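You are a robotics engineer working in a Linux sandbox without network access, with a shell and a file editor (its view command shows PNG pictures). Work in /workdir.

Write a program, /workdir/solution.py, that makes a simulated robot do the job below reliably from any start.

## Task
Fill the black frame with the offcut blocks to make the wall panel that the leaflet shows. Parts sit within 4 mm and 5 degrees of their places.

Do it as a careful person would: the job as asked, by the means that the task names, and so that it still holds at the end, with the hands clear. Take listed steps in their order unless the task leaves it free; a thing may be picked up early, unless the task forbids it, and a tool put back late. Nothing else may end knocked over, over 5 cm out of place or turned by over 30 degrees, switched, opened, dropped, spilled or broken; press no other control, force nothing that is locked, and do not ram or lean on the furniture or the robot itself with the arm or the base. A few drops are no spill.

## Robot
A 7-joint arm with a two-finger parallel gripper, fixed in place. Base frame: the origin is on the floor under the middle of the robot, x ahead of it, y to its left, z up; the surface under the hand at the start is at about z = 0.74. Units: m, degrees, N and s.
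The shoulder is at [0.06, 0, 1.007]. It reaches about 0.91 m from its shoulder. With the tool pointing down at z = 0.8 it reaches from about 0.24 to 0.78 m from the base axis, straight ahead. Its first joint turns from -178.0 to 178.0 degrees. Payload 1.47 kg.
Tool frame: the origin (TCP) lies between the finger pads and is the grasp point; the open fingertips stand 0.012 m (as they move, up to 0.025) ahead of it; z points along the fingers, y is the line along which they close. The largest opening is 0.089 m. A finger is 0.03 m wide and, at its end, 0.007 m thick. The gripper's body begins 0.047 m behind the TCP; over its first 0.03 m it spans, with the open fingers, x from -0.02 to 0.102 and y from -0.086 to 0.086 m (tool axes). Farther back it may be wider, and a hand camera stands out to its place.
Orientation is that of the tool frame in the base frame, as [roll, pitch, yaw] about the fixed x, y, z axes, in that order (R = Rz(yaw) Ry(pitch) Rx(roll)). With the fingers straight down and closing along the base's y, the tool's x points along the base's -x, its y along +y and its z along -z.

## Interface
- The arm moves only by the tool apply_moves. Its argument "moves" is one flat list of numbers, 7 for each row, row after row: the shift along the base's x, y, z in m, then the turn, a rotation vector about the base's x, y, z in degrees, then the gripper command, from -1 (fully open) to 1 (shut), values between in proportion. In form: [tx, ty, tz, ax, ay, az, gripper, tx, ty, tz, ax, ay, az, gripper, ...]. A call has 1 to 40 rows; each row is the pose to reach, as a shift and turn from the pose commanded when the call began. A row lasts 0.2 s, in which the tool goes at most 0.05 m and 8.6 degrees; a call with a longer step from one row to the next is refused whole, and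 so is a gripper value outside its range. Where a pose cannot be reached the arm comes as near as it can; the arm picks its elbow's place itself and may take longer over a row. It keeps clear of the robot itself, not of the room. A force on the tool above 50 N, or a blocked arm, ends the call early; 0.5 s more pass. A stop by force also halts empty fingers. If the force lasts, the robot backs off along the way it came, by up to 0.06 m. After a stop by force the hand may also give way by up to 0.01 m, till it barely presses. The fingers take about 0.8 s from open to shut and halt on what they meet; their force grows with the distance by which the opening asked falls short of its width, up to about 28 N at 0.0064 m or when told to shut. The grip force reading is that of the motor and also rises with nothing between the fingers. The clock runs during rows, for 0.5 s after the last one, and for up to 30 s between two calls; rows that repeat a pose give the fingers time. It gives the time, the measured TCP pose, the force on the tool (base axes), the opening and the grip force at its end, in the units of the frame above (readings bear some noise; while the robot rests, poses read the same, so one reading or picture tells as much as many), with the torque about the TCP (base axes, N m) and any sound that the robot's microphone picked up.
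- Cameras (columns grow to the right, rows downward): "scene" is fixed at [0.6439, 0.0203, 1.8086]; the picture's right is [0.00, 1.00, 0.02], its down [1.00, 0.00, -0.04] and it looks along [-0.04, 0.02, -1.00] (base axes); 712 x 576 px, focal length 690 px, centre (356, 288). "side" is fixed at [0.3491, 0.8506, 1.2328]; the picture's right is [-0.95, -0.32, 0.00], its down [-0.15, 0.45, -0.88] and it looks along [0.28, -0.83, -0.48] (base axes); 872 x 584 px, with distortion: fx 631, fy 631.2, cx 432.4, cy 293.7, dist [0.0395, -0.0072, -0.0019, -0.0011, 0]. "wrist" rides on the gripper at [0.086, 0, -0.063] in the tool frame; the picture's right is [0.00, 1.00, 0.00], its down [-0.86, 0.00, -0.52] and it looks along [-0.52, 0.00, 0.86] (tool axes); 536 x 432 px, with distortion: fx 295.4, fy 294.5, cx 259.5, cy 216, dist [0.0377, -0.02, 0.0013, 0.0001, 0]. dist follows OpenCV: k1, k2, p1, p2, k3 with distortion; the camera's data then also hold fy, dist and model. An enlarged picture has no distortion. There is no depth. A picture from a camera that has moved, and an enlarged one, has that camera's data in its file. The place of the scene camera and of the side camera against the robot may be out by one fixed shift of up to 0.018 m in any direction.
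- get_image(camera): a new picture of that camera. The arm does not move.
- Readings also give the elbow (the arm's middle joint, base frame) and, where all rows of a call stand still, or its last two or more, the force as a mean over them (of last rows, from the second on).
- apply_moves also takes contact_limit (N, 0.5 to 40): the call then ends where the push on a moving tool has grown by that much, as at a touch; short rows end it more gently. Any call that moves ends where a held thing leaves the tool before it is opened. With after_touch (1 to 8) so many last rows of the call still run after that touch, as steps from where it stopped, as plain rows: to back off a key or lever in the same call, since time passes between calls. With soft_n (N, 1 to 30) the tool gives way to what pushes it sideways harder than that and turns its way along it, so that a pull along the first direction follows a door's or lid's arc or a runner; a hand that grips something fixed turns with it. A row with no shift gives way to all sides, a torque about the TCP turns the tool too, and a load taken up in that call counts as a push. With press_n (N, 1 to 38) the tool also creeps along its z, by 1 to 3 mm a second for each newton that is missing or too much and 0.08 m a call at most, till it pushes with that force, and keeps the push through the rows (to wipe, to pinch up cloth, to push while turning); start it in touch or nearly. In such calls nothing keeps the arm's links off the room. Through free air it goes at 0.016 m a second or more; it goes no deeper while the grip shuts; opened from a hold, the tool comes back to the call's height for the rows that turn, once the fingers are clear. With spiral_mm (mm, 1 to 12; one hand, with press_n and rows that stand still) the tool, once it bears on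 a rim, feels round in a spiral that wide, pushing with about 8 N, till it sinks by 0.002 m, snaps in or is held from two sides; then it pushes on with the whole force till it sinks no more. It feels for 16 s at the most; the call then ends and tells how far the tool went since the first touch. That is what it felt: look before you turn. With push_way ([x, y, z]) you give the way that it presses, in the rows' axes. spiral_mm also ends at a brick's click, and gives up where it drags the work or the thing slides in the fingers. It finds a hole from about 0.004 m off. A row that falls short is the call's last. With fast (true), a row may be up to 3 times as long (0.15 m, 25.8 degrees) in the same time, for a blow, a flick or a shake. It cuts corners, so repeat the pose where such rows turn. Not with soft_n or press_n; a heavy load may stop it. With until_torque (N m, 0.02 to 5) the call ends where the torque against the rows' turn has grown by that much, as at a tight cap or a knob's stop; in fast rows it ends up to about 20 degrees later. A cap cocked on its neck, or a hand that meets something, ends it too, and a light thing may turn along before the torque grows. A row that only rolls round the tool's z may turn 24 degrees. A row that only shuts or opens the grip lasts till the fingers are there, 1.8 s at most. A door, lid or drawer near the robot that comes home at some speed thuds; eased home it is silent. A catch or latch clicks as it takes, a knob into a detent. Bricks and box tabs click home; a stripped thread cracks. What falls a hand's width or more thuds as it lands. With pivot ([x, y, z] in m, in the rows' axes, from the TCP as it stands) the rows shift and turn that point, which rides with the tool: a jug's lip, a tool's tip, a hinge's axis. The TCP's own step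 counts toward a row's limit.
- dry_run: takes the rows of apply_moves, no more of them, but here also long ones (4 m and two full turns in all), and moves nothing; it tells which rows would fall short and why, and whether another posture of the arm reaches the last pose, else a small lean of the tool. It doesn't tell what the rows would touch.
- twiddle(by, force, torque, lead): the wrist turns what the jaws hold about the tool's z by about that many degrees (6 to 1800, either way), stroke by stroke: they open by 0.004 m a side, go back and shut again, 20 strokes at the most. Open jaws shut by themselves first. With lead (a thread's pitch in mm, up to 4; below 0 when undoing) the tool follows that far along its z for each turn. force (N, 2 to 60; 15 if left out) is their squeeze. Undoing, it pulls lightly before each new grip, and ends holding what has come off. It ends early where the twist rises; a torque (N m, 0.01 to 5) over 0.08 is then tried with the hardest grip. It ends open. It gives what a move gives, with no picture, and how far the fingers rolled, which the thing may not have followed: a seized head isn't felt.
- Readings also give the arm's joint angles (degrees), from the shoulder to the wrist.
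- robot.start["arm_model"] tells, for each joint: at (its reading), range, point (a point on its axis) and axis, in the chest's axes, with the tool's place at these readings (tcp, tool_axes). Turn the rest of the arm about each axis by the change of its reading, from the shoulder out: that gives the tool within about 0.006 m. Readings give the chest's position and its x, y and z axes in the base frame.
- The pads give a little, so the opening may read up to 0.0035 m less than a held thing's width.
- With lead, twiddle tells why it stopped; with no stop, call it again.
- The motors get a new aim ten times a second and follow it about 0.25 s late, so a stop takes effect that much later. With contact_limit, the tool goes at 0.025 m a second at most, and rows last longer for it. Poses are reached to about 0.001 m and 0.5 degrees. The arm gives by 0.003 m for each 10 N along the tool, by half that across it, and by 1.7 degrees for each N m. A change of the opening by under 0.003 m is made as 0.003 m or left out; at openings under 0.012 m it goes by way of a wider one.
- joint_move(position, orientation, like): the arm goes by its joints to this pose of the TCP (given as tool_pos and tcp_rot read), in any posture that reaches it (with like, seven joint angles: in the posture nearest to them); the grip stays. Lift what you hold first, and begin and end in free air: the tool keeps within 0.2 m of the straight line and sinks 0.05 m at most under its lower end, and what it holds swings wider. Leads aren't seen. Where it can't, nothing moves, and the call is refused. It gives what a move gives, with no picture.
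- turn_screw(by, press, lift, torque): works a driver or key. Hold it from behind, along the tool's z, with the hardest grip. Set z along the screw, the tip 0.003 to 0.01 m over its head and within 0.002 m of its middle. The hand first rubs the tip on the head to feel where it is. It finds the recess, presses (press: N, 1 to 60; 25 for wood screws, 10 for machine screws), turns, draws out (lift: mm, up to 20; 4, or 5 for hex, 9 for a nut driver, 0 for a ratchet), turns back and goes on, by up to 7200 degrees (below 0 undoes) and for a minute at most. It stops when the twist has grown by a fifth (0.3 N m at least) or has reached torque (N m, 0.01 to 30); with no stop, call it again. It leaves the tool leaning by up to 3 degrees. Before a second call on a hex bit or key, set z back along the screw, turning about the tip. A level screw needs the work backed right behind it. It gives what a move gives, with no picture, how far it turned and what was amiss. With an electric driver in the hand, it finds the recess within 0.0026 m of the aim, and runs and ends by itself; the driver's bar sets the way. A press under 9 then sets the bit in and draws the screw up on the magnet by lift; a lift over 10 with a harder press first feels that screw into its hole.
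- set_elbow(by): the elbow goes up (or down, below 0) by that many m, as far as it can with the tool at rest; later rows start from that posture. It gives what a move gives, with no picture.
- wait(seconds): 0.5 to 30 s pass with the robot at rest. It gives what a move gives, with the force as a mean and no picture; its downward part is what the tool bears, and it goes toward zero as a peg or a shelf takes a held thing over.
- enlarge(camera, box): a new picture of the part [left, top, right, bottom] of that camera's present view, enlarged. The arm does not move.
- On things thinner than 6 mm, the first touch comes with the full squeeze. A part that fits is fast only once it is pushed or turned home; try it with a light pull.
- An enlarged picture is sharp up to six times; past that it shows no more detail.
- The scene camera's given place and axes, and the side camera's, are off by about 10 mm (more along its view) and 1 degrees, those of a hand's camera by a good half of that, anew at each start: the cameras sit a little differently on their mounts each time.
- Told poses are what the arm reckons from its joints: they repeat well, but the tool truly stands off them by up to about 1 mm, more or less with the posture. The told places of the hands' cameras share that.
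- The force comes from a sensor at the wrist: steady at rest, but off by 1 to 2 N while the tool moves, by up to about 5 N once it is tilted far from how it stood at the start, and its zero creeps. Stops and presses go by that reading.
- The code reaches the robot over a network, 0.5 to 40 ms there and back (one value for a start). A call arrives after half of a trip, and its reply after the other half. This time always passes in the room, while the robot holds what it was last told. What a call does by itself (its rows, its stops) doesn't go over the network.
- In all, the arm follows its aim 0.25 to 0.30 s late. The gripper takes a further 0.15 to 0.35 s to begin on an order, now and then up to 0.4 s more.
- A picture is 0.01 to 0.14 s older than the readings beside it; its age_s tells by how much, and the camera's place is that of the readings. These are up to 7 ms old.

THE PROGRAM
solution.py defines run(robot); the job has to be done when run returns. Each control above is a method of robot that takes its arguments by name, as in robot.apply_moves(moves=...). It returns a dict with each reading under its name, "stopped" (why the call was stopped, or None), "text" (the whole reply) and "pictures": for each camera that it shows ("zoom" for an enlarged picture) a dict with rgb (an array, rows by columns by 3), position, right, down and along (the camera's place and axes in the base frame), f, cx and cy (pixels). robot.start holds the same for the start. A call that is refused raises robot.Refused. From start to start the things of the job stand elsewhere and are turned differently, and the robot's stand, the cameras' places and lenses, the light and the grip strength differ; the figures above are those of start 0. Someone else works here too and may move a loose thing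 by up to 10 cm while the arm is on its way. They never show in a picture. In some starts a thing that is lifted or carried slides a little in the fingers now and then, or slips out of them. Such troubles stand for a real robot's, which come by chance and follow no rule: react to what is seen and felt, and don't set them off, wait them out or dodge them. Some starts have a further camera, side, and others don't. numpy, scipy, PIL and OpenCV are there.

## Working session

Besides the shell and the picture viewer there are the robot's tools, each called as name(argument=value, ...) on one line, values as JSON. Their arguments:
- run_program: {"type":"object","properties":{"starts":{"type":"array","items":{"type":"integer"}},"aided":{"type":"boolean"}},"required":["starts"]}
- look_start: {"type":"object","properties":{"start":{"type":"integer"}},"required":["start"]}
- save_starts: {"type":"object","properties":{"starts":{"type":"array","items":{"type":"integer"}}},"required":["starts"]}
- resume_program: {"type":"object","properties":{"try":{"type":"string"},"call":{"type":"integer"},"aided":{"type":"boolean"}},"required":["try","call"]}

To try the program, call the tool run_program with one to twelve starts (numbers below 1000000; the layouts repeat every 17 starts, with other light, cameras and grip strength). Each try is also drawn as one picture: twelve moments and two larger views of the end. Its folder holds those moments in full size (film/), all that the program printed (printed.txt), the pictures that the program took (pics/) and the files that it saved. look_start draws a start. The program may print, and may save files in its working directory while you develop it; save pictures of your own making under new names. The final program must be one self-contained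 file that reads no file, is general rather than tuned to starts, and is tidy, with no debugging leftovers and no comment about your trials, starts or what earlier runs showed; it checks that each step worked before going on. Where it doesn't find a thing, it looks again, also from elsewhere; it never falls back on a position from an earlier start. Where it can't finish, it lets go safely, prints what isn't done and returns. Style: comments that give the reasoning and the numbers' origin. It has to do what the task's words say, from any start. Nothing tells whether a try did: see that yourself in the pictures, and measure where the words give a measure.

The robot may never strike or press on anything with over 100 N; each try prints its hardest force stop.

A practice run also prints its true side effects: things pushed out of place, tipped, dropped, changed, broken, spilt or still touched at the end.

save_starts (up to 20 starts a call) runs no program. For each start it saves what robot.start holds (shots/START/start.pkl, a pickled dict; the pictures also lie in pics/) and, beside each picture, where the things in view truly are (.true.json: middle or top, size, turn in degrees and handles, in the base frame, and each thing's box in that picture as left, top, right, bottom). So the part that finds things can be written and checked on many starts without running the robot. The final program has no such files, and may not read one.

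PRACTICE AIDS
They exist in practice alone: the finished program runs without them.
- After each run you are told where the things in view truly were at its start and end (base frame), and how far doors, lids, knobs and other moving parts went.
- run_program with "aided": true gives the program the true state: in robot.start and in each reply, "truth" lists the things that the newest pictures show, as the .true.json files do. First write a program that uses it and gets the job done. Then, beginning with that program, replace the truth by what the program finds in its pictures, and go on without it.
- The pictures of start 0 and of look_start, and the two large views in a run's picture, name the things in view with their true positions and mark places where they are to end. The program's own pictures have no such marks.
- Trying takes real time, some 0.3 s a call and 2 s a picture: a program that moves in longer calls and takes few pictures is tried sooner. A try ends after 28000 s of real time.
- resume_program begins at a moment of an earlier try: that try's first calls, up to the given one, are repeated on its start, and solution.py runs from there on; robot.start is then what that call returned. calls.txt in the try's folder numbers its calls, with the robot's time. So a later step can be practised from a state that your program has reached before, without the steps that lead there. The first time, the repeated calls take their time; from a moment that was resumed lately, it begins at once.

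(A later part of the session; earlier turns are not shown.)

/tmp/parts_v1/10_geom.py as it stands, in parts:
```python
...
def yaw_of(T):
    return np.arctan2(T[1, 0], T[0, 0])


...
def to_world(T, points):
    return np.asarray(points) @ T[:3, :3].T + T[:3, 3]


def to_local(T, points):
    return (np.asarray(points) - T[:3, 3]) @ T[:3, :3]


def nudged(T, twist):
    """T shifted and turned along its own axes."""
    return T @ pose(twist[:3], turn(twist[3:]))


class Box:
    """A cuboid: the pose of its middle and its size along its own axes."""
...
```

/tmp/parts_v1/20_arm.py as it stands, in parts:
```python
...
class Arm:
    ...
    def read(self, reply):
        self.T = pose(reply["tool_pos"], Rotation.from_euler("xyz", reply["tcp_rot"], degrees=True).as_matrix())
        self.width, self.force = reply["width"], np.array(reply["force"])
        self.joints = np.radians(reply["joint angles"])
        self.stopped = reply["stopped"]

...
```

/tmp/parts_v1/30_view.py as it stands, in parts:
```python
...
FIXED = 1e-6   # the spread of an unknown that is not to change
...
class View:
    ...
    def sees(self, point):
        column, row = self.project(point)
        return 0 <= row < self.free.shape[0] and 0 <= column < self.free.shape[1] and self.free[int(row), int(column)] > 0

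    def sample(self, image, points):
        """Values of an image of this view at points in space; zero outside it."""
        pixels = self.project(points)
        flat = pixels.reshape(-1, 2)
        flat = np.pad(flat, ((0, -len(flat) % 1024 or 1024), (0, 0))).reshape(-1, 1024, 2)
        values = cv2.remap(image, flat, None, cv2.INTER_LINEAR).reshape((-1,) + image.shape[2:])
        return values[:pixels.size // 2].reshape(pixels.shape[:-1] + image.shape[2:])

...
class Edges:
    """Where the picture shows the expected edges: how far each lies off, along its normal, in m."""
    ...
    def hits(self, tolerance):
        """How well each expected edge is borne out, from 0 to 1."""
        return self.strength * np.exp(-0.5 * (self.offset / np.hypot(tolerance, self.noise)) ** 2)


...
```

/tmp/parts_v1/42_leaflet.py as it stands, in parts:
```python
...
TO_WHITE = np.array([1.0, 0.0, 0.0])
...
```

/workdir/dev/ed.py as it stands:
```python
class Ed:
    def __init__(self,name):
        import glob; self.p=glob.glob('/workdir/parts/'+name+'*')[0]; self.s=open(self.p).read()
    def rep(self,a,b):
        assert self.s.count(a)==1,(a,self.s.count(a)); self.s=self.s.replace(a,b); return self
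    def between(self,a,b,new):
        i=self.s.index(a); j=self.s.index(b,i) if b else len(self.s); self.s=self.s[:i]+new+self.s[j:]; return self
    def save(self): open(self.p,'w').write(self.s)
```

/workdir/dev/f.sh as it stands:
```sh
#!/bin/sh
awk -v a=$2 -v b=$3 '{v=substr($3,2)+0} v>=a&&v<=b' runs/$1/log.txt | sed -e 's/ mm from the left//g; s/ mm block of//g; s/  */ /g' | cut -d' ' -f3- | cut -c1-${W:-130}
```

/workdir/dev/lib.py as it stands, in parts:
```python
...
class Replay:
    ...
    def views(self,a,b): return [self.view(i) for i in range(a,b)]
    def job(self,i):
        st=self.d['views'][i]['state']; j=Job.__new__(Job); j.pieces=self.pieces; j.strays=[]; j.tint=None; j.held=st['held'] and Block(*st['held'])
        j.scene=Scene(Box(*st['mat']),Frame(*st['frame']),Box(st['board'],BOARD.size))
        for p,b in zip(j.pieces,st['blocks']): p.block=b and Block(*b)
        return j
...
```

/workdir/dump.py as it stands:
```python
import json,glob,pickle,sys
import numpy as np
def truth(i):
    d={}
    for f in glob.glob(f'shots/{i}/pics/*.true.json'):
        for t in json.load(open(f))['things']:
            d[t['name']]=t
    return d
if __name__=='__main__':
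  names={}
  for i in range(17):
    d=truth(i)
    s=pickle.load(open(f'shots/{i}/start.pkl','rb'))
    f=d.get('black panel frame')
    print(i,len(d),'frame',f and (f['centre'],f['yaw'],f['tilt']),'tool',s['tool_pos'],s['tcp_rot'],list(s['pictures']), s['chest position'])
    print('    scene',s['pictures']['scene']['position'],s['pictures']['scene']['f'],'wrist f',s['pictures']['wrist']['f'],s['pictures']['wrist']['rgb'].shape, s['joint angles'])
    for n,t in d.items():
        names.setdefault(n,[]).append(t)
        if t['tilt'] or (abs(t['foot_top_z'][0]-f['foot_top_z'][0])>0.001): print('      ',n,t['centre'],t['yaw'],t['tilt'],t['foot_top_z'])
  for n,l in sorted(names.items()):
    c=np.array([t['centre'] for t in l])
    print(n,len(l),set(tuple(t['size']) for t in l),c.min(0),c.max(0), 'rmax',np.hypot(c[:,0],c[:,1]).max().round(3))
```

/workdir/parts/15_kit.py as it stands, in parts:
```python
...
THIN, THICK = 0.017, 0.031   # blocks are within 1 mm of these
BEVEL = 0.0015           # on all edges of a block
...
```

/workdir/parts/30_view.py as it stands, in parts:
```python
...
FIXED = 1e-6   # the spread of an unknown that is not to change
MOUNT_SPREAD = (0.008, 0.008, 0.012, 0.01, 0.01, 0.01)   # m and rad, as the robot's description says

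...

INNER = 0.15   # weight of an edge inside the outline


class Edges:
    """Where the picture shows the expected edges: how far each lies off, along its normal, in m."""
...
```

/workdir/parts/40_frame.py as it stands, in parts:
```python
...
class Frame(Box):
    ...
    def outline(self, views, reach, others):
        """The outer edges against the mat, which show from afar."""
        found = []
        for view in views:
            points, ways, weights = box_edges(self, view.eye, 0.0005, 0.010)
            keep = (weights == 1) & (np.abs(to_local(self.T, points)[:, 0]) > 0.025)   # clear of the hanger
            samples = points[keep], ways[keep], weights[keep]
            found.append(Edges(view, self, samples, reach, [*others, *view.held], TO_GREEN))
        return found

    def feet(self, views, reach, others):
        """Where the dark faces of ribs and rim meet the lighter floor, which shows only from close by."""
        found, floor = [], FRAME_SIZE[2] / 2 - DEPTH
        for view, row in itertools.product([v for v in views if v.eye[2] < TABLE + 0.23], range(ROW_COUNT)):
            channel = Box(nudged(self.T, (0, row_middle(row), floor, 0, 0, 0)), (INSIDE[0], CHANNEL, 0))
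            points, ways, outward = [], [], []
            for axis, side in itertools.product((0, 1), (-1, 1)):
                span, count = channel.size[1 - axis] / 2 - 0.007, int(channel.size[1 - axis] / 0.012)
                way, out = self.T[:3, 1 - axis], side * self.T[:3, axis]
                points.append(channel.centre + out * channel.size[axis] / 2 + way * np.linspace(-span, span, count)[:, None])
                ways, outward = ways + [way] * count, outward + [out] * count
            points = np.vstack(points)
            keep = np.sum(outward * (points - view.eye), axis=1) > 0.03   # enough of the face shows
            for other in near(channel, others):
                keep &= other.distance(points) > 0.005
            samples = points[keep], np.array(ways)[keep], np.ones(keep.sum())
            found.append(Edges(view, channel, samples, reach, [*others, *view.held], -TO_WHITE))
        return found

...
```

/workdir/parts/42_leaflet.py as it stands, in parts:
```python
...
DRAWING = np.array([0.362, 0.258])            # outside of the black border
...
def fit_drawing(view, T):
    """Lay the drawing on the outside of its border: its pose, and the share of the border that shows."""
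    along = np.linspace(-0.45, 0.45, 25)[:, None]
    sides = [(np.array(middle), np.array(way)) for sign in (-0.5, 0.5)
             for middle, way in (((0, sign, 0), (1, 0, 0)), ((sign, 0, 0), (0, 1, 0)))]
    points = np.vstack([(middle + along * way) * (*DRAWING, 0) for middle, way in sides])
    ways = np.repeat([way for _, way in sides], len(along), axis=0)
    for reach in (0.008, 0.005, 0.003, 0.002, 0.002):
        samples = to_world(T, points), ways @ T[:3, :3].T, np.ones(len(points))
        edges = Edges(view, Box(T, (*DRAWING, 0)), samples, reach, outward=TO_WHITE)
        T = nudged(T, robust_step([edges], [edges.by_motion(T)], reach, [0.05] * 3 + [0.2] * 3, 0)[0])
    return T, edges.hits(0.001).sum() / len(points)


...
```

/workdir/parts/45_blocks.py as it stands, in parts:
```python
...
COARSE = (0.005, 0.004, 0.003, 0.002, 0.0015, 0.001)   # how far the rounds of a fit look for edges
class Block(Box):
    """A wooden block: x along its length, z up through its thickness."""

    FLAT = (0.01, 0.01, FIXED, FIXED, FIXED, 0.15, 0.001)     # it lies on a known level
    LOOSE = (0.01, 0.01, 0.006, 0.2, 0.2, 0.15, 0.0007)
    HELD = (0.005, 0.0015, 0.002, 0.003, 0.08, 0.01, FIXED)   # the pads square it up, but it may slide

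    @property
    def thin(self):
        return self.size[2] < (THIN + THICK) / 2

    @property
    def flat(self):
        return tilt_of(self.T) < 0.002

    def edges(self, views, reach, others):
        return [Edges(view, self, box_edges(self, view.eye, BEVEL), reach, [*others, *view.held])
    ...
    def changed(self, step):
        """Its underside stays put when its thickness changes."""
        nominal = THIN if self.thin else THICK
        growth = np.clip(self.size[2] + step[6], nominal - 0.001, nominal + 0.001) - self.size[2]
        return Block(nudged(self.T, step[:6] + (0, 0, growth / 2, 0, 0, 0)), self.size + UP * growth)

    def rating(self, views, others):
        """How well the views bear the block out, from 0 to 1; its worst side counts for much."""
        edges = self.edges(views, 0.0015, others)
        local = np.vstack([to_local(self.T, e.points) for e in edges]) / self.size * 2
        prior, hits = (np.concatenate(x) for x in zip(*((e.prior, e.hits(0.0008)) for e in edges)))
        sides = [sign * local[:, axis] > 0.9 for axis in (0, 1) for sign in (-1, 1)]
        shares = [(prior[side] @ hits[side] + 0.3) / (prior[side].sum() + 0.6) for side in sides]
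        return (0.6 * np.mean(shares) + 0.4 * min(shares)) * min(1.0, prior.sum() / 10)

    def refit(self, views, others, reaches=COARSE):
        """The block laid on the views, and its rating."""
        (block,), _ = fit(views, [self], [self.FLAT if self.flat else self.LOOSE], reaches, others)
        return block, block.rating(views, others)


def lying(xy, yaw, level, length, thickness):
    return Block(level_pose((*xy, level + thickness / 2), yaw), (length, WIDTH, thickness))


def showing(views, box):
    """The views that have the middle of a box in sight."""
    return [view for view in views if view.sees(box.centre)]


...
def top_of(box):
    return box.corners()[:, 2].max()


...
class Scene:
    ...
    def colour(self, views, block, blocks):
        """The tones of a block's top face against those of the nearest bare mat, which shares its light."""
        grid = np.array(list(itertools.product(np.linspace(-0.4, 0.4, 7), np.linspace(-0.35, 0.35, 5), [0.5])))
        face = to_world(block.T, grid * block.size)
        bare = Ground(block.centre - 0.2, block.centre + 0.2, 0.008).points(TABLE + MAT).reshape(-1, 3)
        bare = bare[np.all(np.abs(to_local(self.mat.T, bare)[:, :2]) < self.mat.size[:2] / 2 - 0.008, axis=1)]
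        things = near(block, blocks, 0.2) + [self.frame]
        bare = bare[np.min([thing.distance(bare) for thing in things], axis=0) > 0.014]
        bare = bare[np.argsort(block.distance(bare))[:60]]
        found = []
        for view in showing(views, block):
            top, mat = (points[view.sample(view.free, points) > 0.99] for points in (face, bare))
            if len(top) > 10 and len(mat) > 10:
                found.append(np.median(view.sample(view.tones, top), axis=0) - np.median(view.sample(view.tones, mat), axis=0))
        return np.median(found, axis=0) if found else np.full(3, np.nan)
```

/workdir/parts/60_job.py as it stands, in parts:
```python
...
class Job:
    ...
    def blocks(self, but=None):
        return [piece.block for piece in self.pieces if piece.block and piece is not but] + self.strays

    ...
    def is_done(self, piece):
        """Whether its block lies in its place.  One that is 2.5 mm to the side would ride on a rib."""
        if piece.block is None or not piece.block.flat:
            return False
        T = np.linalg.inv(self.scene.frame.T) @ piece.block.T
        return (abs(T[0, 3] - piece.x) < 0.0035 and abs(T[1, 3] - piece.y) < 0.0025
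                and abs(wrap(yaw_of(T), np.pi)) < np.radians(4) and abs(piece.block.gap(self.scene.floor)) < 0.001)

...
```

```bash
cd /workdir; for r in 012_start17 012_start20 012_start21 012_start23 011_start8; do echo $r; awk '/ lay /{row=$11} / in hand /{h=$0; sub(/.*in hand [0-9.]* d \[/,"",h); sub(/\].*/,"",h); split(h,a," ")} / down /{d=$0; sub(/.* down /,"",d); gsub(/[][]/,"",d); split(d,b," ")} / again /{ag=ag"A"} / pushed /{p=$0; sub(/.*pushed /,"",p); gsub(/[][]/,"",p); split(p,c," ")} / placed /{q=$0; sub(/.*placed [0-9.]* /,"",q); gsub(/[][]/,"",q); split(q,e," "); printf "r%s%s hy%.1f dy%.1f F%.1f,%.1f pl%.1f,%.1f | ", row,ag,a[2],b[6],c[1],c[2],e[1],e[2]; ag=""; delete c}' runs/$r/log.txt | sed 's/r,/r/g; s/\(r[0-9]\),/\1/g'; echo; done | cut -c1-900; dev/f.sh 012_start17 73 73;  dev/f.sh 012_start17 212 212
```

```text
012_start17
rrow hy-1.1 dy-0.4 F0.1,-1.9 pl-1.3,-0.2 | rrowA hy-0.5 dy0.1 F-3.8,-2.4 pl1.0,0.1 | rrowA hy-0.7 dy0.0 F-3.0,-2.6 pl3.3,0.0 | rrowAA hy-0.2 dy0.3 F0.0,0.0 pl1.1,-1.4 | rrow hy-1.2 dy-0.1 F0.3,-0.5 pl-1.1,-0.2 | rrow hy-0.8 dy-0.5 F0.9,-1.6 pl-0.3,0.1 | rrow hy-0.8 dy-0.3 F0.0,0.0 pl-0.1,0.5 | rrowA hy-0.7 dy0.5 F-0.4,0.4 pl-0.0,0.2 | rrow hy-1.2 dy-0.0 F-0.6,-1.6 pl-1.4,0.1 | rrow hy-0.6 dy0.0 F-0.3,-2.2 pl-0.8,0.3 | rrowA hy-0.7 dy0.1 F0.0,0.0 pl-0.3,0.1 | rrow hy-0.7 dy-0.3 F-0.5,-0.6 pl-1.3,0.8 | rrow hy-1.1 dy-0.3 F0.5,-0.2 pl0.0,0.0 | rrow hy-1.1 dy-0.3 F0.2,-0.3 pl-1.1,0.0 | rrow hy-0.8 dy0.0 F0.0,0.0 pl0.3,0.7 | rrowA hy-0.8 dy0.5 F-2.7,-1.6 pl-0.5,0.4 | rrow hy-0.6 dy-0.0 F-1.3,-2.3 pl-1.1,0.7 | rrow hy-1.0 dy0.2 F-0.6,-1.9 pl-1.5,0.1 | rrow hy-0.5 dy0.4 F0.0,0.0 pl0.7,-0.0 | 
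012_start20
rrow hy0.5 dy0.3 F-0.1,0.5 pl0.2,0.1 | rrow hy-0.0 dy0.7 F0.2,0.1 pl1.4,-0.4 | rrow hy-0.2 dy0.6 F-0.1,1.9 pl0.8,-0.3 | rrow hy0.5 dy0.6 F0.0,0.0 pl0.3,-0.1 | rrow hy0.4 dy0.5 F-0.2,1.3 pl0.9,0.4 | rrow hy0.1 dy0.2 F0.4,0.9 pl0.6,0.4 | rrow hy0.5 dy0.3 F0.0,0.0 pl0.3,0.3 | rrow hy0.6 dy-0.1 F-0.5,1.7 pl0.8,-0.2 | rrow hy-0.1 dy-0.1 F0.9,1.4 pl0.6,-0.7 | rrow hy0.4 dy0.2 F0.4,0.5 pl2.1,0.0 | rrow hy0.2 dy-0.3 F0.0,0.0 pl-0.5,-0.5 | rrow hy0.2 dy0.4 F0.8,1.8 pl-0.1,-0.4 | rrow hy0.3 dy0.3 F0.5,0.3 pl1.3,0.1 | rrow hy0.6 dy0.3 F0.2,0.1 pl-0.7,-0.1 | rrow hy0.6 dy0.5 F0.0,0.0 pl-0.2,0.1 | rrow hy0.0 dy0.1 F0.3,0.0 pl0.1,-0.5 | rrowAAAA hy0.1 dy0.1 F0.0,-0.1 pl0.1,-0.1 | rrow hy-0.0 dy0.1 F0.3,0.0 pl0.3,-0.4 | rrow hy0.5 dy0.0 F0.0,0.0 pl-1.3,0.2 | 
012_start21
rrow hy0.9 dy0.7 F0.1,0.6 pl0.4,0.0 | rrow hy0.1 dy0.6 F0.0,1.4 pl0.9,-0.3 | rrow hy0.6 dy0.7 F1.3,2.1 pl1.0,-0.1 | rrow hy1.0 dy0.5 F0.0,0.0 pl0.4,-0.2 | rrow hy0.8 dy0.2 F-0.1,1.1 pl1.2,0.1 | rrow hy0.7 dy-0.3 F-0.4,1.7 pl0.5,-0.2 | rrowA hy1.0 dy0.1 F0.0,0.0 pl0.3,0.3 | rrow hy0.8 dy-0.0 F-0.8,2.1 pl0.9,-0.3 | rrow hy0.6 dy0.1 F-0.2,0.4 pl0.1,-0.2 | rrow hy-0.7 dy-0.0 F-1.4,0.8 pl1.7,0.1 | rrow hy-0.6 dy0.4 F0.0,0.0 pl0.3,-0.1 | rrow hy0.9 dy0.1 F-0.7,0.5 pl0.1,0.2 | rrow hy1.1 dy0.1 F-0.4,0.2 pl0.9,0.1 | rrow hy1.1 dy0.1 F0.0,-0.1 pl-0.5,0.3 | rrow hy0.8 dy0.4 F0.0,0.0 pl0.3,0.5 | rrow hy0.8 dy0.6 F-0.8,0.5 pl0.5,-0.5 | rrow hy0.4 dy-0.4 F-0.2,0.9 pl0.9,0.1 | rrow hy0.3 dy0.0 F-0.3,0.6 pl1.5,-0.6 | rrow hy1.2 dy-0.2 F0.0,0.0 pl0.1,0.1 | 
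012_start23
rrow hy0.4 dy0.1 F-1.1,0.2 pl-0.6,0.3 | rrow hy0.0 dy0.3 F-1.0,0.2 pl-1.4,-0.4 | rrow hy-0.1 dy-0.3 F-1.1,-0.2 pl-2.0,-0.5 | rrow hy-0.4 dy0.5 F0.0,0.0 pl0.2,-0.6 | rrow hy-0.6 dy-0.2 F-2.7,0.4 pl-0.4,0.4 | rrow hy-0.3 dy0.3 F-1.9,0.2 pl-1.5,-0.1 | rrow hy0.5 dy0.2 F0.0,0.0 pl-0.6,-0.1 | rrow hy0.4 dy-0.1 F-0.6,0.4 pl0.1,-0.2 | 
011_start8
rrow hy-0.6 dy-0.3 F0.2,-1.5 pl-1.1,-0.2 | rrow hy-0.2 dy-0.4 F-0.2,-2.1 pl-0.6,-0.1 | rrow hy-0.3 dy-0.3 F-0.2,-1.0 pl-1.7,-0.1 | rrow hy-0.4 dy-0.6 F0.0,0.0 pl0.7,0.2 | rrow hy-0.3 dy-0.1 F0.0,-0.9 pl-1.0,-0.3 | rrow hy-0.1 dy-0.3 F0.9,-2.4 pl-0.8,0.1 | rrow hy-0.5 dy-0.1 F0.0,0.0 pl0.2,0.2 | rrow hy-0.3 dy-0.3 F-0.5,-1.4 pl-0.2,0.2 | rrow hy-0.6 dy-0.5 F0.2,-1.5 pl-1.7,-0.3 | rrow hy-0.0 dy0.1 F-1.2,-2.7 pl-1.1,0.3 | rrow hy-0.3 dy-0.3 F0.0,0.0 pl-0.2,-0.1 | rrow hy-0.0 dy-0.2 F-0.3,-1.6 pl-1.2,-0.2 | rrow hy-0.4 dy-0.4 F0.7,-0.5 pl0.4,-0.1 | rrow hy-0.3 dy-0.3 F-0.3,-0.2 pl-0.8,0.5 | rrow hy-0.3 dy-0.4 F0.0,0.0 pl0.8,0.4 | rrow hy-0.2 dy0.4 F-0.7,-1.8 pl-0.3,0.1 | rrow hy0.1 dy-0.3 F-0.8,-1.8 pl-1.6,0.2 | rrow hy-0.5 dy-0.3 F0.2,-2.5 pl-1.4,-0.1 | rrow hy0.0 dy0.0 F0.0,0.0 pl-0.3,-0.0 | 
426 v73 in hand 0.72 d [ 0.64 -0.67 0.39] [ 0. 0.28 -0.04] t18.0
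426 v73 frame 0.81 [0.24 0.38 2.96] d [-0.53 0.39 -0. ] [ 0. -0. -0.05] t16.0
430 v73 down 3.18 [ 0.1 0.2 -1.3] [0.56 0.45 3.3 ]
432 v73 again 0.014 [ 0.1 0.2 -0.8]
433 v73 pushed [-0.4 0.4 -1.4] [2.54 0.23 1. ]
1179 v212 in hand 0.67 d [-0.04 -0.85 -0.44] [0. 0.26 0.02] t32.0
1179 v212 frame 0.82 [0.2 0.41 2.9 ] d [-0.49 0.77 -0. ] [-0. -0. -0.03] t16.0
1185 v212 down 2.23 [-0.5 0. -2.2] [-0.45 0.49 2.36]
1186 v212 again -0.60 [-5.1 -1.2 2.3]
1187 v212 pushed [-2.7 -1.6 -0.5] [ 1.45 0.04 -0.34]
```

```bash
cd /workdir; sed -i 's/keep &= other.distance(points) > 0.005/keep \&= other.distance(points) > 0.002/' parts/40_frame.py; head -3 runs/012_start17/calls.txt | cut -c1-200; grep -n -E "^ *(10[0-9]|11[0-9]|12[0-9])[ :]" runs/012_start17/calls.txt | cut -c1-90 | head -32; grep -E "v43 " runs/012_start17/log.txt | cut -c1-60
```

```text
1 2.5 s joint_move
2 4.7 s apply_moves
3 4.7 s enlarge
100:100 189.0 s apply_moves
101:101 189.1 s enlarge
102:102 190.1 s apply_moves
103:103 193.2 s apply_moves
104:104 194.9 s apply_moves
105:105 197.9 s apply_moves
106:106 197.9 s enlarge
107:107 199.1 s apply_moves
108:108 202.6 s apply_moves
109:109 203.9 s apply_moves
110:110 205.5 s apply_moves
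111:111 207.1 s apply_moves
112:112 207.1 s enlarge
113:113 211.2 s apply_moves
114:114 211.3 s enlarge
115:115 212.3 s apply_moves
116:116 215.0 s apply_moves
117:117 216.6 s apply_moves
118:118 218.4 s apply_moves
119:119 218.4 s enlarge
120:120 221.4 s apply_moves
121:121 221.4 s enlarge
122:122 222.6 s apply_moves
123:123 226.5 s apply_moves
124:124 228.0 s apply_moves
125:125 229.6 s apply_moves
126:126 233.4 s apply_moves
127:127 233.4 s enlarge
128:128 234.4 s apply_moves
129:129 237.2 s apply_moves
  263   198 v43  in hand 0.79 d [-0.17 -1.15  0.17] [ 0.   -
  263   198 v43  frame 0.68 [0.27 0.73 4.02] d [-0.22 -0.42 
  268   203 v43  down 0.090 [ 0.2 -0.1 -0.1] [-0.04 -0.4   0
  270   204 v43  pushed [ 0.1 -1.9 -0.3] [2.51 0.06 0.57]
```

```bash
cd /workdir; cat > solution.py <<'EOF'
import numpy as np, pickle
def run(robot):
    out=[]; g=1-2*0.024/0.089
    def step(dx,dy=0,dz=0):
        n=int(np.ceil(max(abs(dx),abs(dy),abs(dz))/0.0012)); rows=[]
        for k in list(range(1,n+1))+[n]*3: rows+=[dx*k/n,dy*k/n,dz*k/n,0,0,0,g]
        r=robot.apply_moves(moves=rows); p=robot.enlarge(camera="wrist",box=[0,0,536,432])["pictures"]["zoom"]
        print(dx,dy,r["tool_pos"],r["force"],r["stopped"]); out.append((r["tool_pos"],r["tcp_rot"],r["width"],r["force"],p))
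    step(0,0,0.0015); step(0.003); step(-0.0012); step(-0.0045); step(0.0012); step(0.004); step(-0.005); step(0.0015)
    step(0,0.005); step(0,-0.0015)
    pickle.dump(out,open("probe.pkl","wb"))
EOF
```

```text
(no output)
```

resume_program(try="012_start17", call=108)

```text
start 17: the program ran to its end; ended at 220 s after 20 calls; force stops 0; side effects: panel a1 is still touched; picture: runs/013_start17/film.png
truly, at the start (base frame, m): black panel frame middle [0.673, 0.03, 0.76], turned -90.0 degrees; long thin oak block middle [0.702, 0.268, 0.76], turned -90.0 degrees; short thin walnut block middle [0.627, 0.455, 0.761], turned 135.0 degrees; medium thin grey block middle [0.568, -0.302, 0.76], turned -91.0 degrees; medium thin red block middle [0.568, -0.196, 0.761], turned -89.0 degrees; short thick red block middle [0.702, -0.184, 0.767], turned -91.0 degrees; longest thick maple block middle [0.769, -0.22, 0.768], turned -91.0 degrees; medium thick walnut block middle [0.635, -0.302, 0.767], turned -91.0 degrees; short thick cherry block middle [0.827, 0.273, 0.762], turned -18.0 degrees; longest thin grey block middle [0.501, -0.302, 0.76], turned -92.0 degrees; medium thin cherry block middle [0.635, -0.196, 0.761], turned -91.0 degrees; long thin maple block middle [0.761, 0.391, 0.76], turned 82.0 degrees; long thick walnut block middle [0.702, -0.29, 0.768], turned -88.0 degrees; short thick maple block middle [0.51, 0.166, 0.767], turned -80.0 degrees; long thick red block middle [0.568, 0.35, 0.767], turned -88.0 degrees; short thick grey block middle [0.482, -0.121, 0.768], turned 70.0 degrees
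truly, at the end (base frame, m): black panel frame middle [0.672, 0.03, 0.76], turned -90.0 degrees; long thin oak block middle [0.739, 0.128, 0.77], turned -90.0 degrees; short thin walnut block middle [0.627, 0.455, 0.761], turned 135.0 degrees; medium thin grey block middle [0.568, -0.302, 0.76], turned -91.0 degrees; medium thin red block middle [0.568, -0.196, 0.761], turned -89.0 degrees; short thick red block middle [0.702, -0.184, 0.767], turned -91.0 degrees; longest thick maple block middle [0.769, -0.22, 0.768], turned -91.0 degrees; medium thick walnut block middle [0.635, -0.302, 0.767], turned -91.0 degrees; short thick cherry block middle [0.827, 0.273, 0.762], turned -18.0 degrees; longest thin grey block middle [0.501, -0.302, 0.76], turned -92.0 degrees; medium thin cherry block middle [0.635, -0.196, 0.761], turned -91.0 degrees; long thin maple block middle [0.761, 0.391, 0.76], turned 82.0 degrees; long thick walnut block middle [0.702, -0.29, 0.768], turned -88.0 degrees; short thick maple block middle [0.51, 0.166, 0.767], turned -80.0 degrees; long thick red block middle [0.568, 0.35, 0.767], turned -88.0 degrees; short thick grey block middle [0.482, -0.121, 0.768], turned 70.0 degrees
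0 0 [0.7399, 0.1257, 0.7951] [0.2, 0.2, -0.7] None
0.003 0 [0.7412, 0.1256, 0.795] [-2.6, 0.4, 0.0] None
-0.0012 0 [0.7408, 0.1256, 0.7957] [-0.5, 0.0, -1.1] None
-0.0045 0 [0.7385, 0.1259, 0.7965] [2.9, 0.0, 0.1] None
0.0012 0 [0.7387, 0.1262, 0.7954] [0.9, 0.4, -0.9] None
0.004 0 [0.7416, 0.1256, 0.7953] [-2.5, 0.4, 0.1] None
-0.005 0 [0.7382, 0.1258, 0.796] [3.2, 0.1, 0.0] None
0.0015 0 [0.7383, 0.1258, 0.7958] [0.9, 0.1, -0.8] None
0 0.005 [0.7389, 0.1289, 0.7951] [-0.2, -2.5, -0.1] None
0 -0.0015 [0.7389, 0.1289, 0.795] [0.0, -2.3, -0.5] None
```

```bash
cd /workdir
python3 - <<'EOF'
exec(open('dev/ed.py').read())
e=Ed('45_blocks')
e.between('    FLAT = (','    @property\n    def thin','''    FLAT = (0.01, 0.01, FIXED, FIXED, FIXED, 0.15, 0.001)     # it lies on a known level
    LOOSE = (0.01, 0.01, 0.006, 0.2, 0.2, 0.15, 0.0007)
    TOLERANCE = 0.0008                                        # of an edge that counts as seen

''')
e.rep('''        return Block(nudged(self.T, step[:6] + (0, 0, growth''','''        return type(self)(nudged(self.T, step[:6] + (0, 0, growth''')
e.rep('''edges = self.edges(views, 0.0015, others)''','''edges = self.edges(views, 2 * self.TOLERANCE, others)''')
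e.rep('''e.hits(0.0008)) for e in edges)))''','''e.hits(self.TOLERANCE)) for e in edges)))''')
e.rep('''def lying(xy, yaw, level, length, thickness):
    return Block(''','''class Seated(Block):
    """A block in its channel.  Ribs and neighbours hide its sides, so only its top face counts."""

    FLAT = (0.003, 0.0007, FIXED, FIXED, FIXED, 0.01, 0.0003)
    TOLERANCE = 0.0013   # the border may show on either side of the bevel

    def edges(self, views, reach, others):
        half = (self.size - BEVEL) / 2
        points, ways, _ = rectangle(nudged(self.T, (0, 0, half[2], 0, 0, 0)), half, 0.008)
        others = [Box(other.T, other.size - 0.005) for other in others]   # so that they do not hide the joints
        return [Edges(view, self, (points, ways, np.ones(len(points))), reach, [*others, *view.held])
                for view in showing(views, self) or views[:1]]


def lying(xy, yaw, level, length, thickness, kind=Block):
    return kind(''')
e.rep('''    """The views that have the middle of a box in sight."""
    return [view for view in views if view.sees(box.centre)]
''','''    """The nearest views that have the middle of a box in sight; far and grazing ones add little."""
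    return sorted((view for view in views if view.sees(box.centre)), key=lambda v: math.dist(v.eye, box.centre))[:6]
''')
e.rep('''        for view in showing(views, block):
            top, mat''','''        for view in showing(views, block):   # the first, steepest ones have the least sheen
            top, mat''')
e.rep('''np.median(found, axis=0) if found''','''np.median(found[:3], axis=0) if found''')
e.save()
e=Ed('30_view')
e.rep('''INNER = 0.15   # weight of an edge inside the outline


''','''def rectangle(T, half, spacing):
    """Sample points round a rectangle in a pose's xy plane, with the directions along it and out of it."""
    points, ways, outward = [], [], []
    for axis, side in itertools.product((0, 1), (-1, 1)):
        way, out, count = T[:3, 1 - axis], side * T[:3, axis], int(2 * half[1 - axis] / spacing)
        spots = ((np.arange(count) + 0.5) / count * 2 - 1) * (half[1 - axis] - 0.002)
        points += list(T[:3, 3] + out * half[axis] + way * spots[:, None])
        ways += [way] * count
        outward += [out] * count
    return np.array(points), np.array(ways), np.array(outward)


''')
e.rep('''MOUNT_SPREAD =''','''INNER = 0.15   # the weight of an edge that lies inside a block's outline
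MOUNT_SPREAD =''').save()
e=Ed('40_frame')
e.between('            points, ways, outward = [], [], []','            keep = np.sum(outward','''            points, ways, outward = rectangle(channel.T, channel.size / 2, 0.012)
''').rep('np.array(ways)[keep]','ways[keep]').save()
e=Ed('42_leaf')
e.between('    along = np.linspace(-0.45','    for reach in (0.008','').rep('''        samples = to_world(T, points), ways @ T[:3, :3].T, np.ones(len(points))
        edges = Edges(view, Box(T, (*DRAWING, 0)), samples, reach, outward=TO_WHITE)''','''        points, ways, _ = rectangle(T, DRAWING / 2, 0.012)
        edges = Edges(view, Box(T, (*DRAWING, 0)), (points, ways, np.ones(len(points))), reach, outward=TO_WHITE)''').save()
EOF
cat > dev/r9.py <<'EOF'
exec(open('dev/lib.py').read())
np.set_printoptions(precision=2)
def sweeps(run):
    log=open('runs/'+run+'/log.txt').read(); idx=[int(m) for m in re.findall(r' v(\d+) +stock ',log)]
    return [(i-(4 if k==0 else 0)-13,i-(4 if k==0 else 0)+1,i+1) for k,i in enumerate(idx)]
if __name__=='__main__':
  for run in sys.argv[1:]:
    R=Replay('runs/'+run); S=sweeps(run); pres=[];abse=[];dev=[];col=[]
    for a,b,nx in [S[0],S[1],S[len(S)//2],S[-1]]:
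        V=R.views(a,b); j=R.job(min(nx,R.n-1)); F=j.scene.frame
        done=[p for p in j.pieces if j.is_done(p)]
        for p in done: p.block=Seated(p.block.T,p.block.size)
        for p in j.pieces:
            o=j.blocks(but=p)
            if p in done:
                q,r=p.block.refit(V,o,COARSE[2:]); pres.append(r); dev.append(np.r_[to_local(p.block.T,q.centre)[:2]*1e3,np.degrees(yaw_of(q.T)-yaw_of(p.block.T))])
                if not p.thin or len(done)<19: pass
            elif a>10:
                g=lying(to_world(F.T,(p.x,p.y,0))[:2],yaw_of(F.T),top_of(j.scene.floor),p.length,THIN if p.thin else THICK,Seated); abse.append(g.refit(V,o,COARSE[2:])[1])
        if all(p.block for p in j.pieces):
            C=np.array([j.scene.colour(V,p.block,j.blocks()) for p in j.pieces]); P=np.array([p.colour for p in j.pieces]); D=np.linalg.norm((C-C.mean(0)+P.mean(0))[None]-P[:,None],axis=2)
            same=np.array([[p.length==q.length and p.thin==q.thin and p is not q for q in j.pieces] for p in j.pieces])
            col.append('%.2f/%.2f'%(np.diag(D).max(),min((D[i,k]**2+D[k,i]**2-D[i,i]**2-D[k,k]**2)**.5 for i,k in np.argwhere(same))))
    print(run,'present',np.sort(pres)[:5],np.median(pres).round(2),'absent',np.sort(abse)[::-1][:5],'dev max',np.abs(dev).max(0),'colour worst/swap margin',col)
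EOF
python3 dev/r9.py 011_start8 012_start17 012_start20 012_start21 012_start23
```

```text
011_start8 present [0.51 0.51 0.58 0.58 0.59] 0.79 absent [0.33 0.33 0.33 0.33 0.3 ] dev max [1.69 0.66 0.16] colour worst/swap margin ['0.13/0.19', '0.17/0.22', '0.17/0.22', '0.25/0.22']
012_start17 present [0.42 0.55 0.58 0.58 0.6 ] 0.76 absent [0.42 0.34 0.33 0.32 0.3 ] dev max [1.42 1.02 0.23] colour worst/swap margin ['0.31/0.24', '0.30/0.24', '0.13/0.27']
012_start20 present [0.5  0.55 0.67 0.69 0.69] 0.82 absent [0.32 0.29 0.28 0.27 0.27] dev max [2.2  0.69 0.17] colour worst/swap margin ['0.20/0.26', '0.14/0.20', '0.19/0.26']
012_start21 present [0.56 0.57 0.57 0.58 0.58] 0.72 absent [0.42 0.42 0.4  0.4  0.36] dev max [2.1  0.74 0.14] colour worst/swap margin ['0.24/0.18', '0.23/0.17', '0.23/0.17', '0.24/0.23']
012_start23 present [0.59 0.69 0.73 0.74 0.74] 0.86 absent [0.5  0.45 0.44 0.35 0.33] dev max [1.63 0.66 0.11] colour worst/swap margin ['0.18/0.12', '0.17/0.17', '0.17/0.15']
```

```bash
cd /workdir; cat > dev/r10.py <<'EOF'
exec(open('dev/r9.py').read().split("if __name__")[0])
def pooled(q,V,o):
    E=q.edges(V,.0026,o); local=np.vstack([to_local(q.T,e.points) for e in E])/q.size*2; h=np.concatenate([e.hits(.0013) for e in E]); st=np.concatenate([e.strength for e in E])
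    ends=np.abs(local[:,0])>.93; ends&=np.abs(local[:,1])<.93
    # hue uniformity / brightness of the face against the frame's rim
    g=np.array(list(itertools.product(np.linspace(-.4,.4,7),np.linspace(-.35,.35,5),[.5]))); face=to_world(q.T,g*q.size)
    t=[v.sample(v.tones,face) for v in showing(V,q)[:3] if v.sample(v.free,face).min()>.99]
    spread=np.median([np.percentile(np.linalg.norm(x-np.median(x,0),axis=1),90) for x in t]) if t else np.nan
    return h.mean(),h[ends].mean() if ends.any() else np.nan,h[~ends].mean(),spread
for run in sys.argv[1:]:
    R=Replay('runs/'+run); S=sweeps(run); pres=[];abse=[]
    for a,b,nx in [S[1],S[len(S)//2],S[-1]]:
        V=R.views(a,b); j=R.job(min(nx,R.n-1)); F=j.scene.frame
        done=[p for p in j.pieces if j.is_done(p)]
        for p in done: p.block=Seated(p.block.T,p.block.size)
        for k,p in enumerate(j.pieces):
            o=j.blocks(but=p)
            if p in done: q,r=p.block.refit(V,o,COARSE[2:]); pres.append((r,*pooled(q,V,o),k))
            else:
                g=lying(to_world(F.T,(p.x,p.y,0))[:2],yaw_of(F.T),top_of(j.scene.floor),p.length,THIN if p.thin else THICK,Seated); q,r=g.refit(V,o,COARSE[2:]); abse.append((r,*pooled(q,V,o),k))
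    pres=np.array(pres); abse=np.array(abse)
    print(run,'present min',np.nanmin(pres,0)[:4],'spread max %.2f'%np.nanmax(pres[:,4]),' absent max',np.nanmax(abse,0)[:4],'spread min %.2f'%np.nanmin(abse[:,4]),'worst',pres[pres[:,0].argmin()])
EOF
python3 dev/r10.py 011_start8 012_start17 012_start20 012_start21 012_start23
```

```text
011_start8 present min [0.51 0.65 0.51 0.72] spread max 0.12  absent max [0.33 0.53 0.34 0.64] spread min 0.08 worst [0.51 0.65 0.51 0.72 0.05 3.  ]
012_start17 present min [0.42 0.62 0.64 0.58] spread max 0.10  absent max [0.42 0.53 0.69 0.61] spread min 0.05 worst [0.42 0.62 0.64 0.6  0.04 1.  ]
012_start20 present min [0.5  0.73 0.6  0.75] spread max 0.14  absent max [0.32 0.48 0.37 0.6 ] spread min 0.05 worst [ 0.5   0.73  0.6   0.77  0.07 13.  ]
012_start21 present min [0.56 0.69 0.55 0.67] spread max 0.10  absent max [0.42 0.58 0.41 0.7 ] spread min 0.09 worst [ 0.56  0.74  0.61  0.78  0.04 11.  ]
012_start23 present min [0.59 0.77 0.66 0.78] spread max 0.09  absent max [0.5  0.73 0.61 0.83] spread min 0.03 worst [0.59 0.78 0.66 0.87 0.02 1.  ]
```

```bash
cd /workdir; cat > dev/r11.py <<'EOF'
exec(open('dev/r9.py').read().split("if __name__")[0])
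N='oak96 wal48 grey72 red72 RED48 MAP120 WAL72 CHE48 grey120 che72 map96 WAL96 MAP48 RED96 GREY48 map72 che96 oak48 wal72'.split()
for run in sys.argv[1:]:
    R=Replay('runs/'+run); S=sweeps(run)
    for a,b,nx in S:
        j=R.job(min(nx,R.n-1))
        if all(p.block for p in j.pieces): break
    V=R.views(a,b); C=np.array([j.scene.colour(V,p.block,j.blocks()) for p in j.pieces]); P=np.array([p.colour for p in j.pieces])
    C-=C.mean(0); P-=P.mean(0); D=np.linalg.norm(C[None]-P[:,None],axis=2)
    same=np.array([[p.length==q.length and p.thin==q.thin and p is not q for q in j.pieces] for p in j.pieces])
    M=sorted((2*(P[i]-P[k])@(C[i]-C[k]),i,k) for i,k in np.argwhere(same) if i<k)
    print(run,'gain',(C*P).sum(0)/(P*P).sum(0))
    for m,i,k in M[:2]: print('   ',N[i],N[k],'%.2f'%m**.5,P[i]-P[k],C[i]-C[k])
    w=np.diag(D).argmax(); print('    worst',N[w],P[w],C[w])
EOF
python3 dev/r11.py 011_start8 012_start17 012_start20 012_start21 012_start23
```

```text
011_start8 gain [0.77 0.87 0.86]
    grey72 map72 0.19 [-0.15 -0.05 -0.14] [-0.08  0.01 -0.04]
    MAP48 GREY48 0.21 [0.16 0.04 0.13] [ 0.11 -0.01  0.04]
    worst RED48 [-0.14  0.55  0.24] [-0.1   0.44  0.18]
012_start17 gain [0.83 0.86 0.76]
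    grey72 map72 0.24 [-0.15 -0.04 -0.13] [-0.14  0.02 -0.08]
    MAP48 GREY48 0.28 [0.18 0.03 0.12] [0.13 0.01 0.11]
    worst CHE48 [-0.01  0.13  0.28] [ 0.05  0.   -0.  ]
012_start20 gain [0.79 0.82 0.81]
    grey72 map72 0.26 [-0.17 -0.03 -0.12] [-0.14 -0.02 -0.08]
    MAP48 GREY48 0.27 [0.19 0.02 0.11] [0.13 0.02 0.1 ]
    worst red72 [-0.18  0.54  0.24] [-0.14  0.38  0.13]
012_start21 gain [0.77 0.77 0.78]
    MAP48 GREY48 0.18 [0.17 0.03 0.12] [0.05 0.01 0.05]
    grey72 map72 0.26 [-0.16 -0.04 -0.13] [-0.14 -0.02 -0.08]
    worst RED48 [-0.15  0.55  0.25] [-0.05  0.38  0.12]
012_start23 gain [0.66 0.83 0.86]
    grey72 map72 0.12 [-0.24 -0.01 -0.1 ] [-0.04  0.03  0.03]
    MAP48 GREY48 0.18 [0.24 0.01 0.09] [ 0.08 -0.03 -0.03]
    worst map72 [ 0.29 -0.24 -0.19] [ 0.12 -0.23 -0.24]
```

```bash
cd /workdir && wc -l parts/* && cat build.sh && ls dev runs
```

```text
    7 parts/00_head.py
  107 parts/10_geom.py
   18 parts/15_kit.py
  180 parts/20_arm.py
  293 parts/30_view.py
   93 parts/40_frame.py
   88 parts/42_leaflet.py
  175 parts/45_blocks.py
   43 parts/50_grasp.py
  518 parts/60_job.py
 1522 total
#!/bin/sh
# dev build (with logging) by default; "final" strips the note() calls
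cd /workdir
if [ "$1" = final ]; then python3 dev/strip.py; else cat parts/*.py dev/tail.py > solution.py; fi
python3 -c "import ast;ast.parse(open('/workdir/solution.py').read())"
dev:
blocks.pkl
cal.pkl
collect.py
ed.py
f.sh
kin.py
lib.py
m1.py
m2.py
r1.py
r10.py
r11.py
r2.py
r3.py
r4.py
r5.py
r6.py
r7.py
r8.py
r9.py
sheet.py
show.sh
t1.py
t10.py
t2.py
t3.py
t4.py
t5.py
t6.py
t7.py
t8.py
t9.py
tail.py

runs:
002_start6
003_start0
004_start0
005_start0
006_start0
007_start1
008_start0
009_start10
009_start11
009_start13
009_start3
009_start4
009_start6
009_start7
009_start9
010_start8
011_start8
012_start17
012_start20
012_start21
012_start23
013_start17
```

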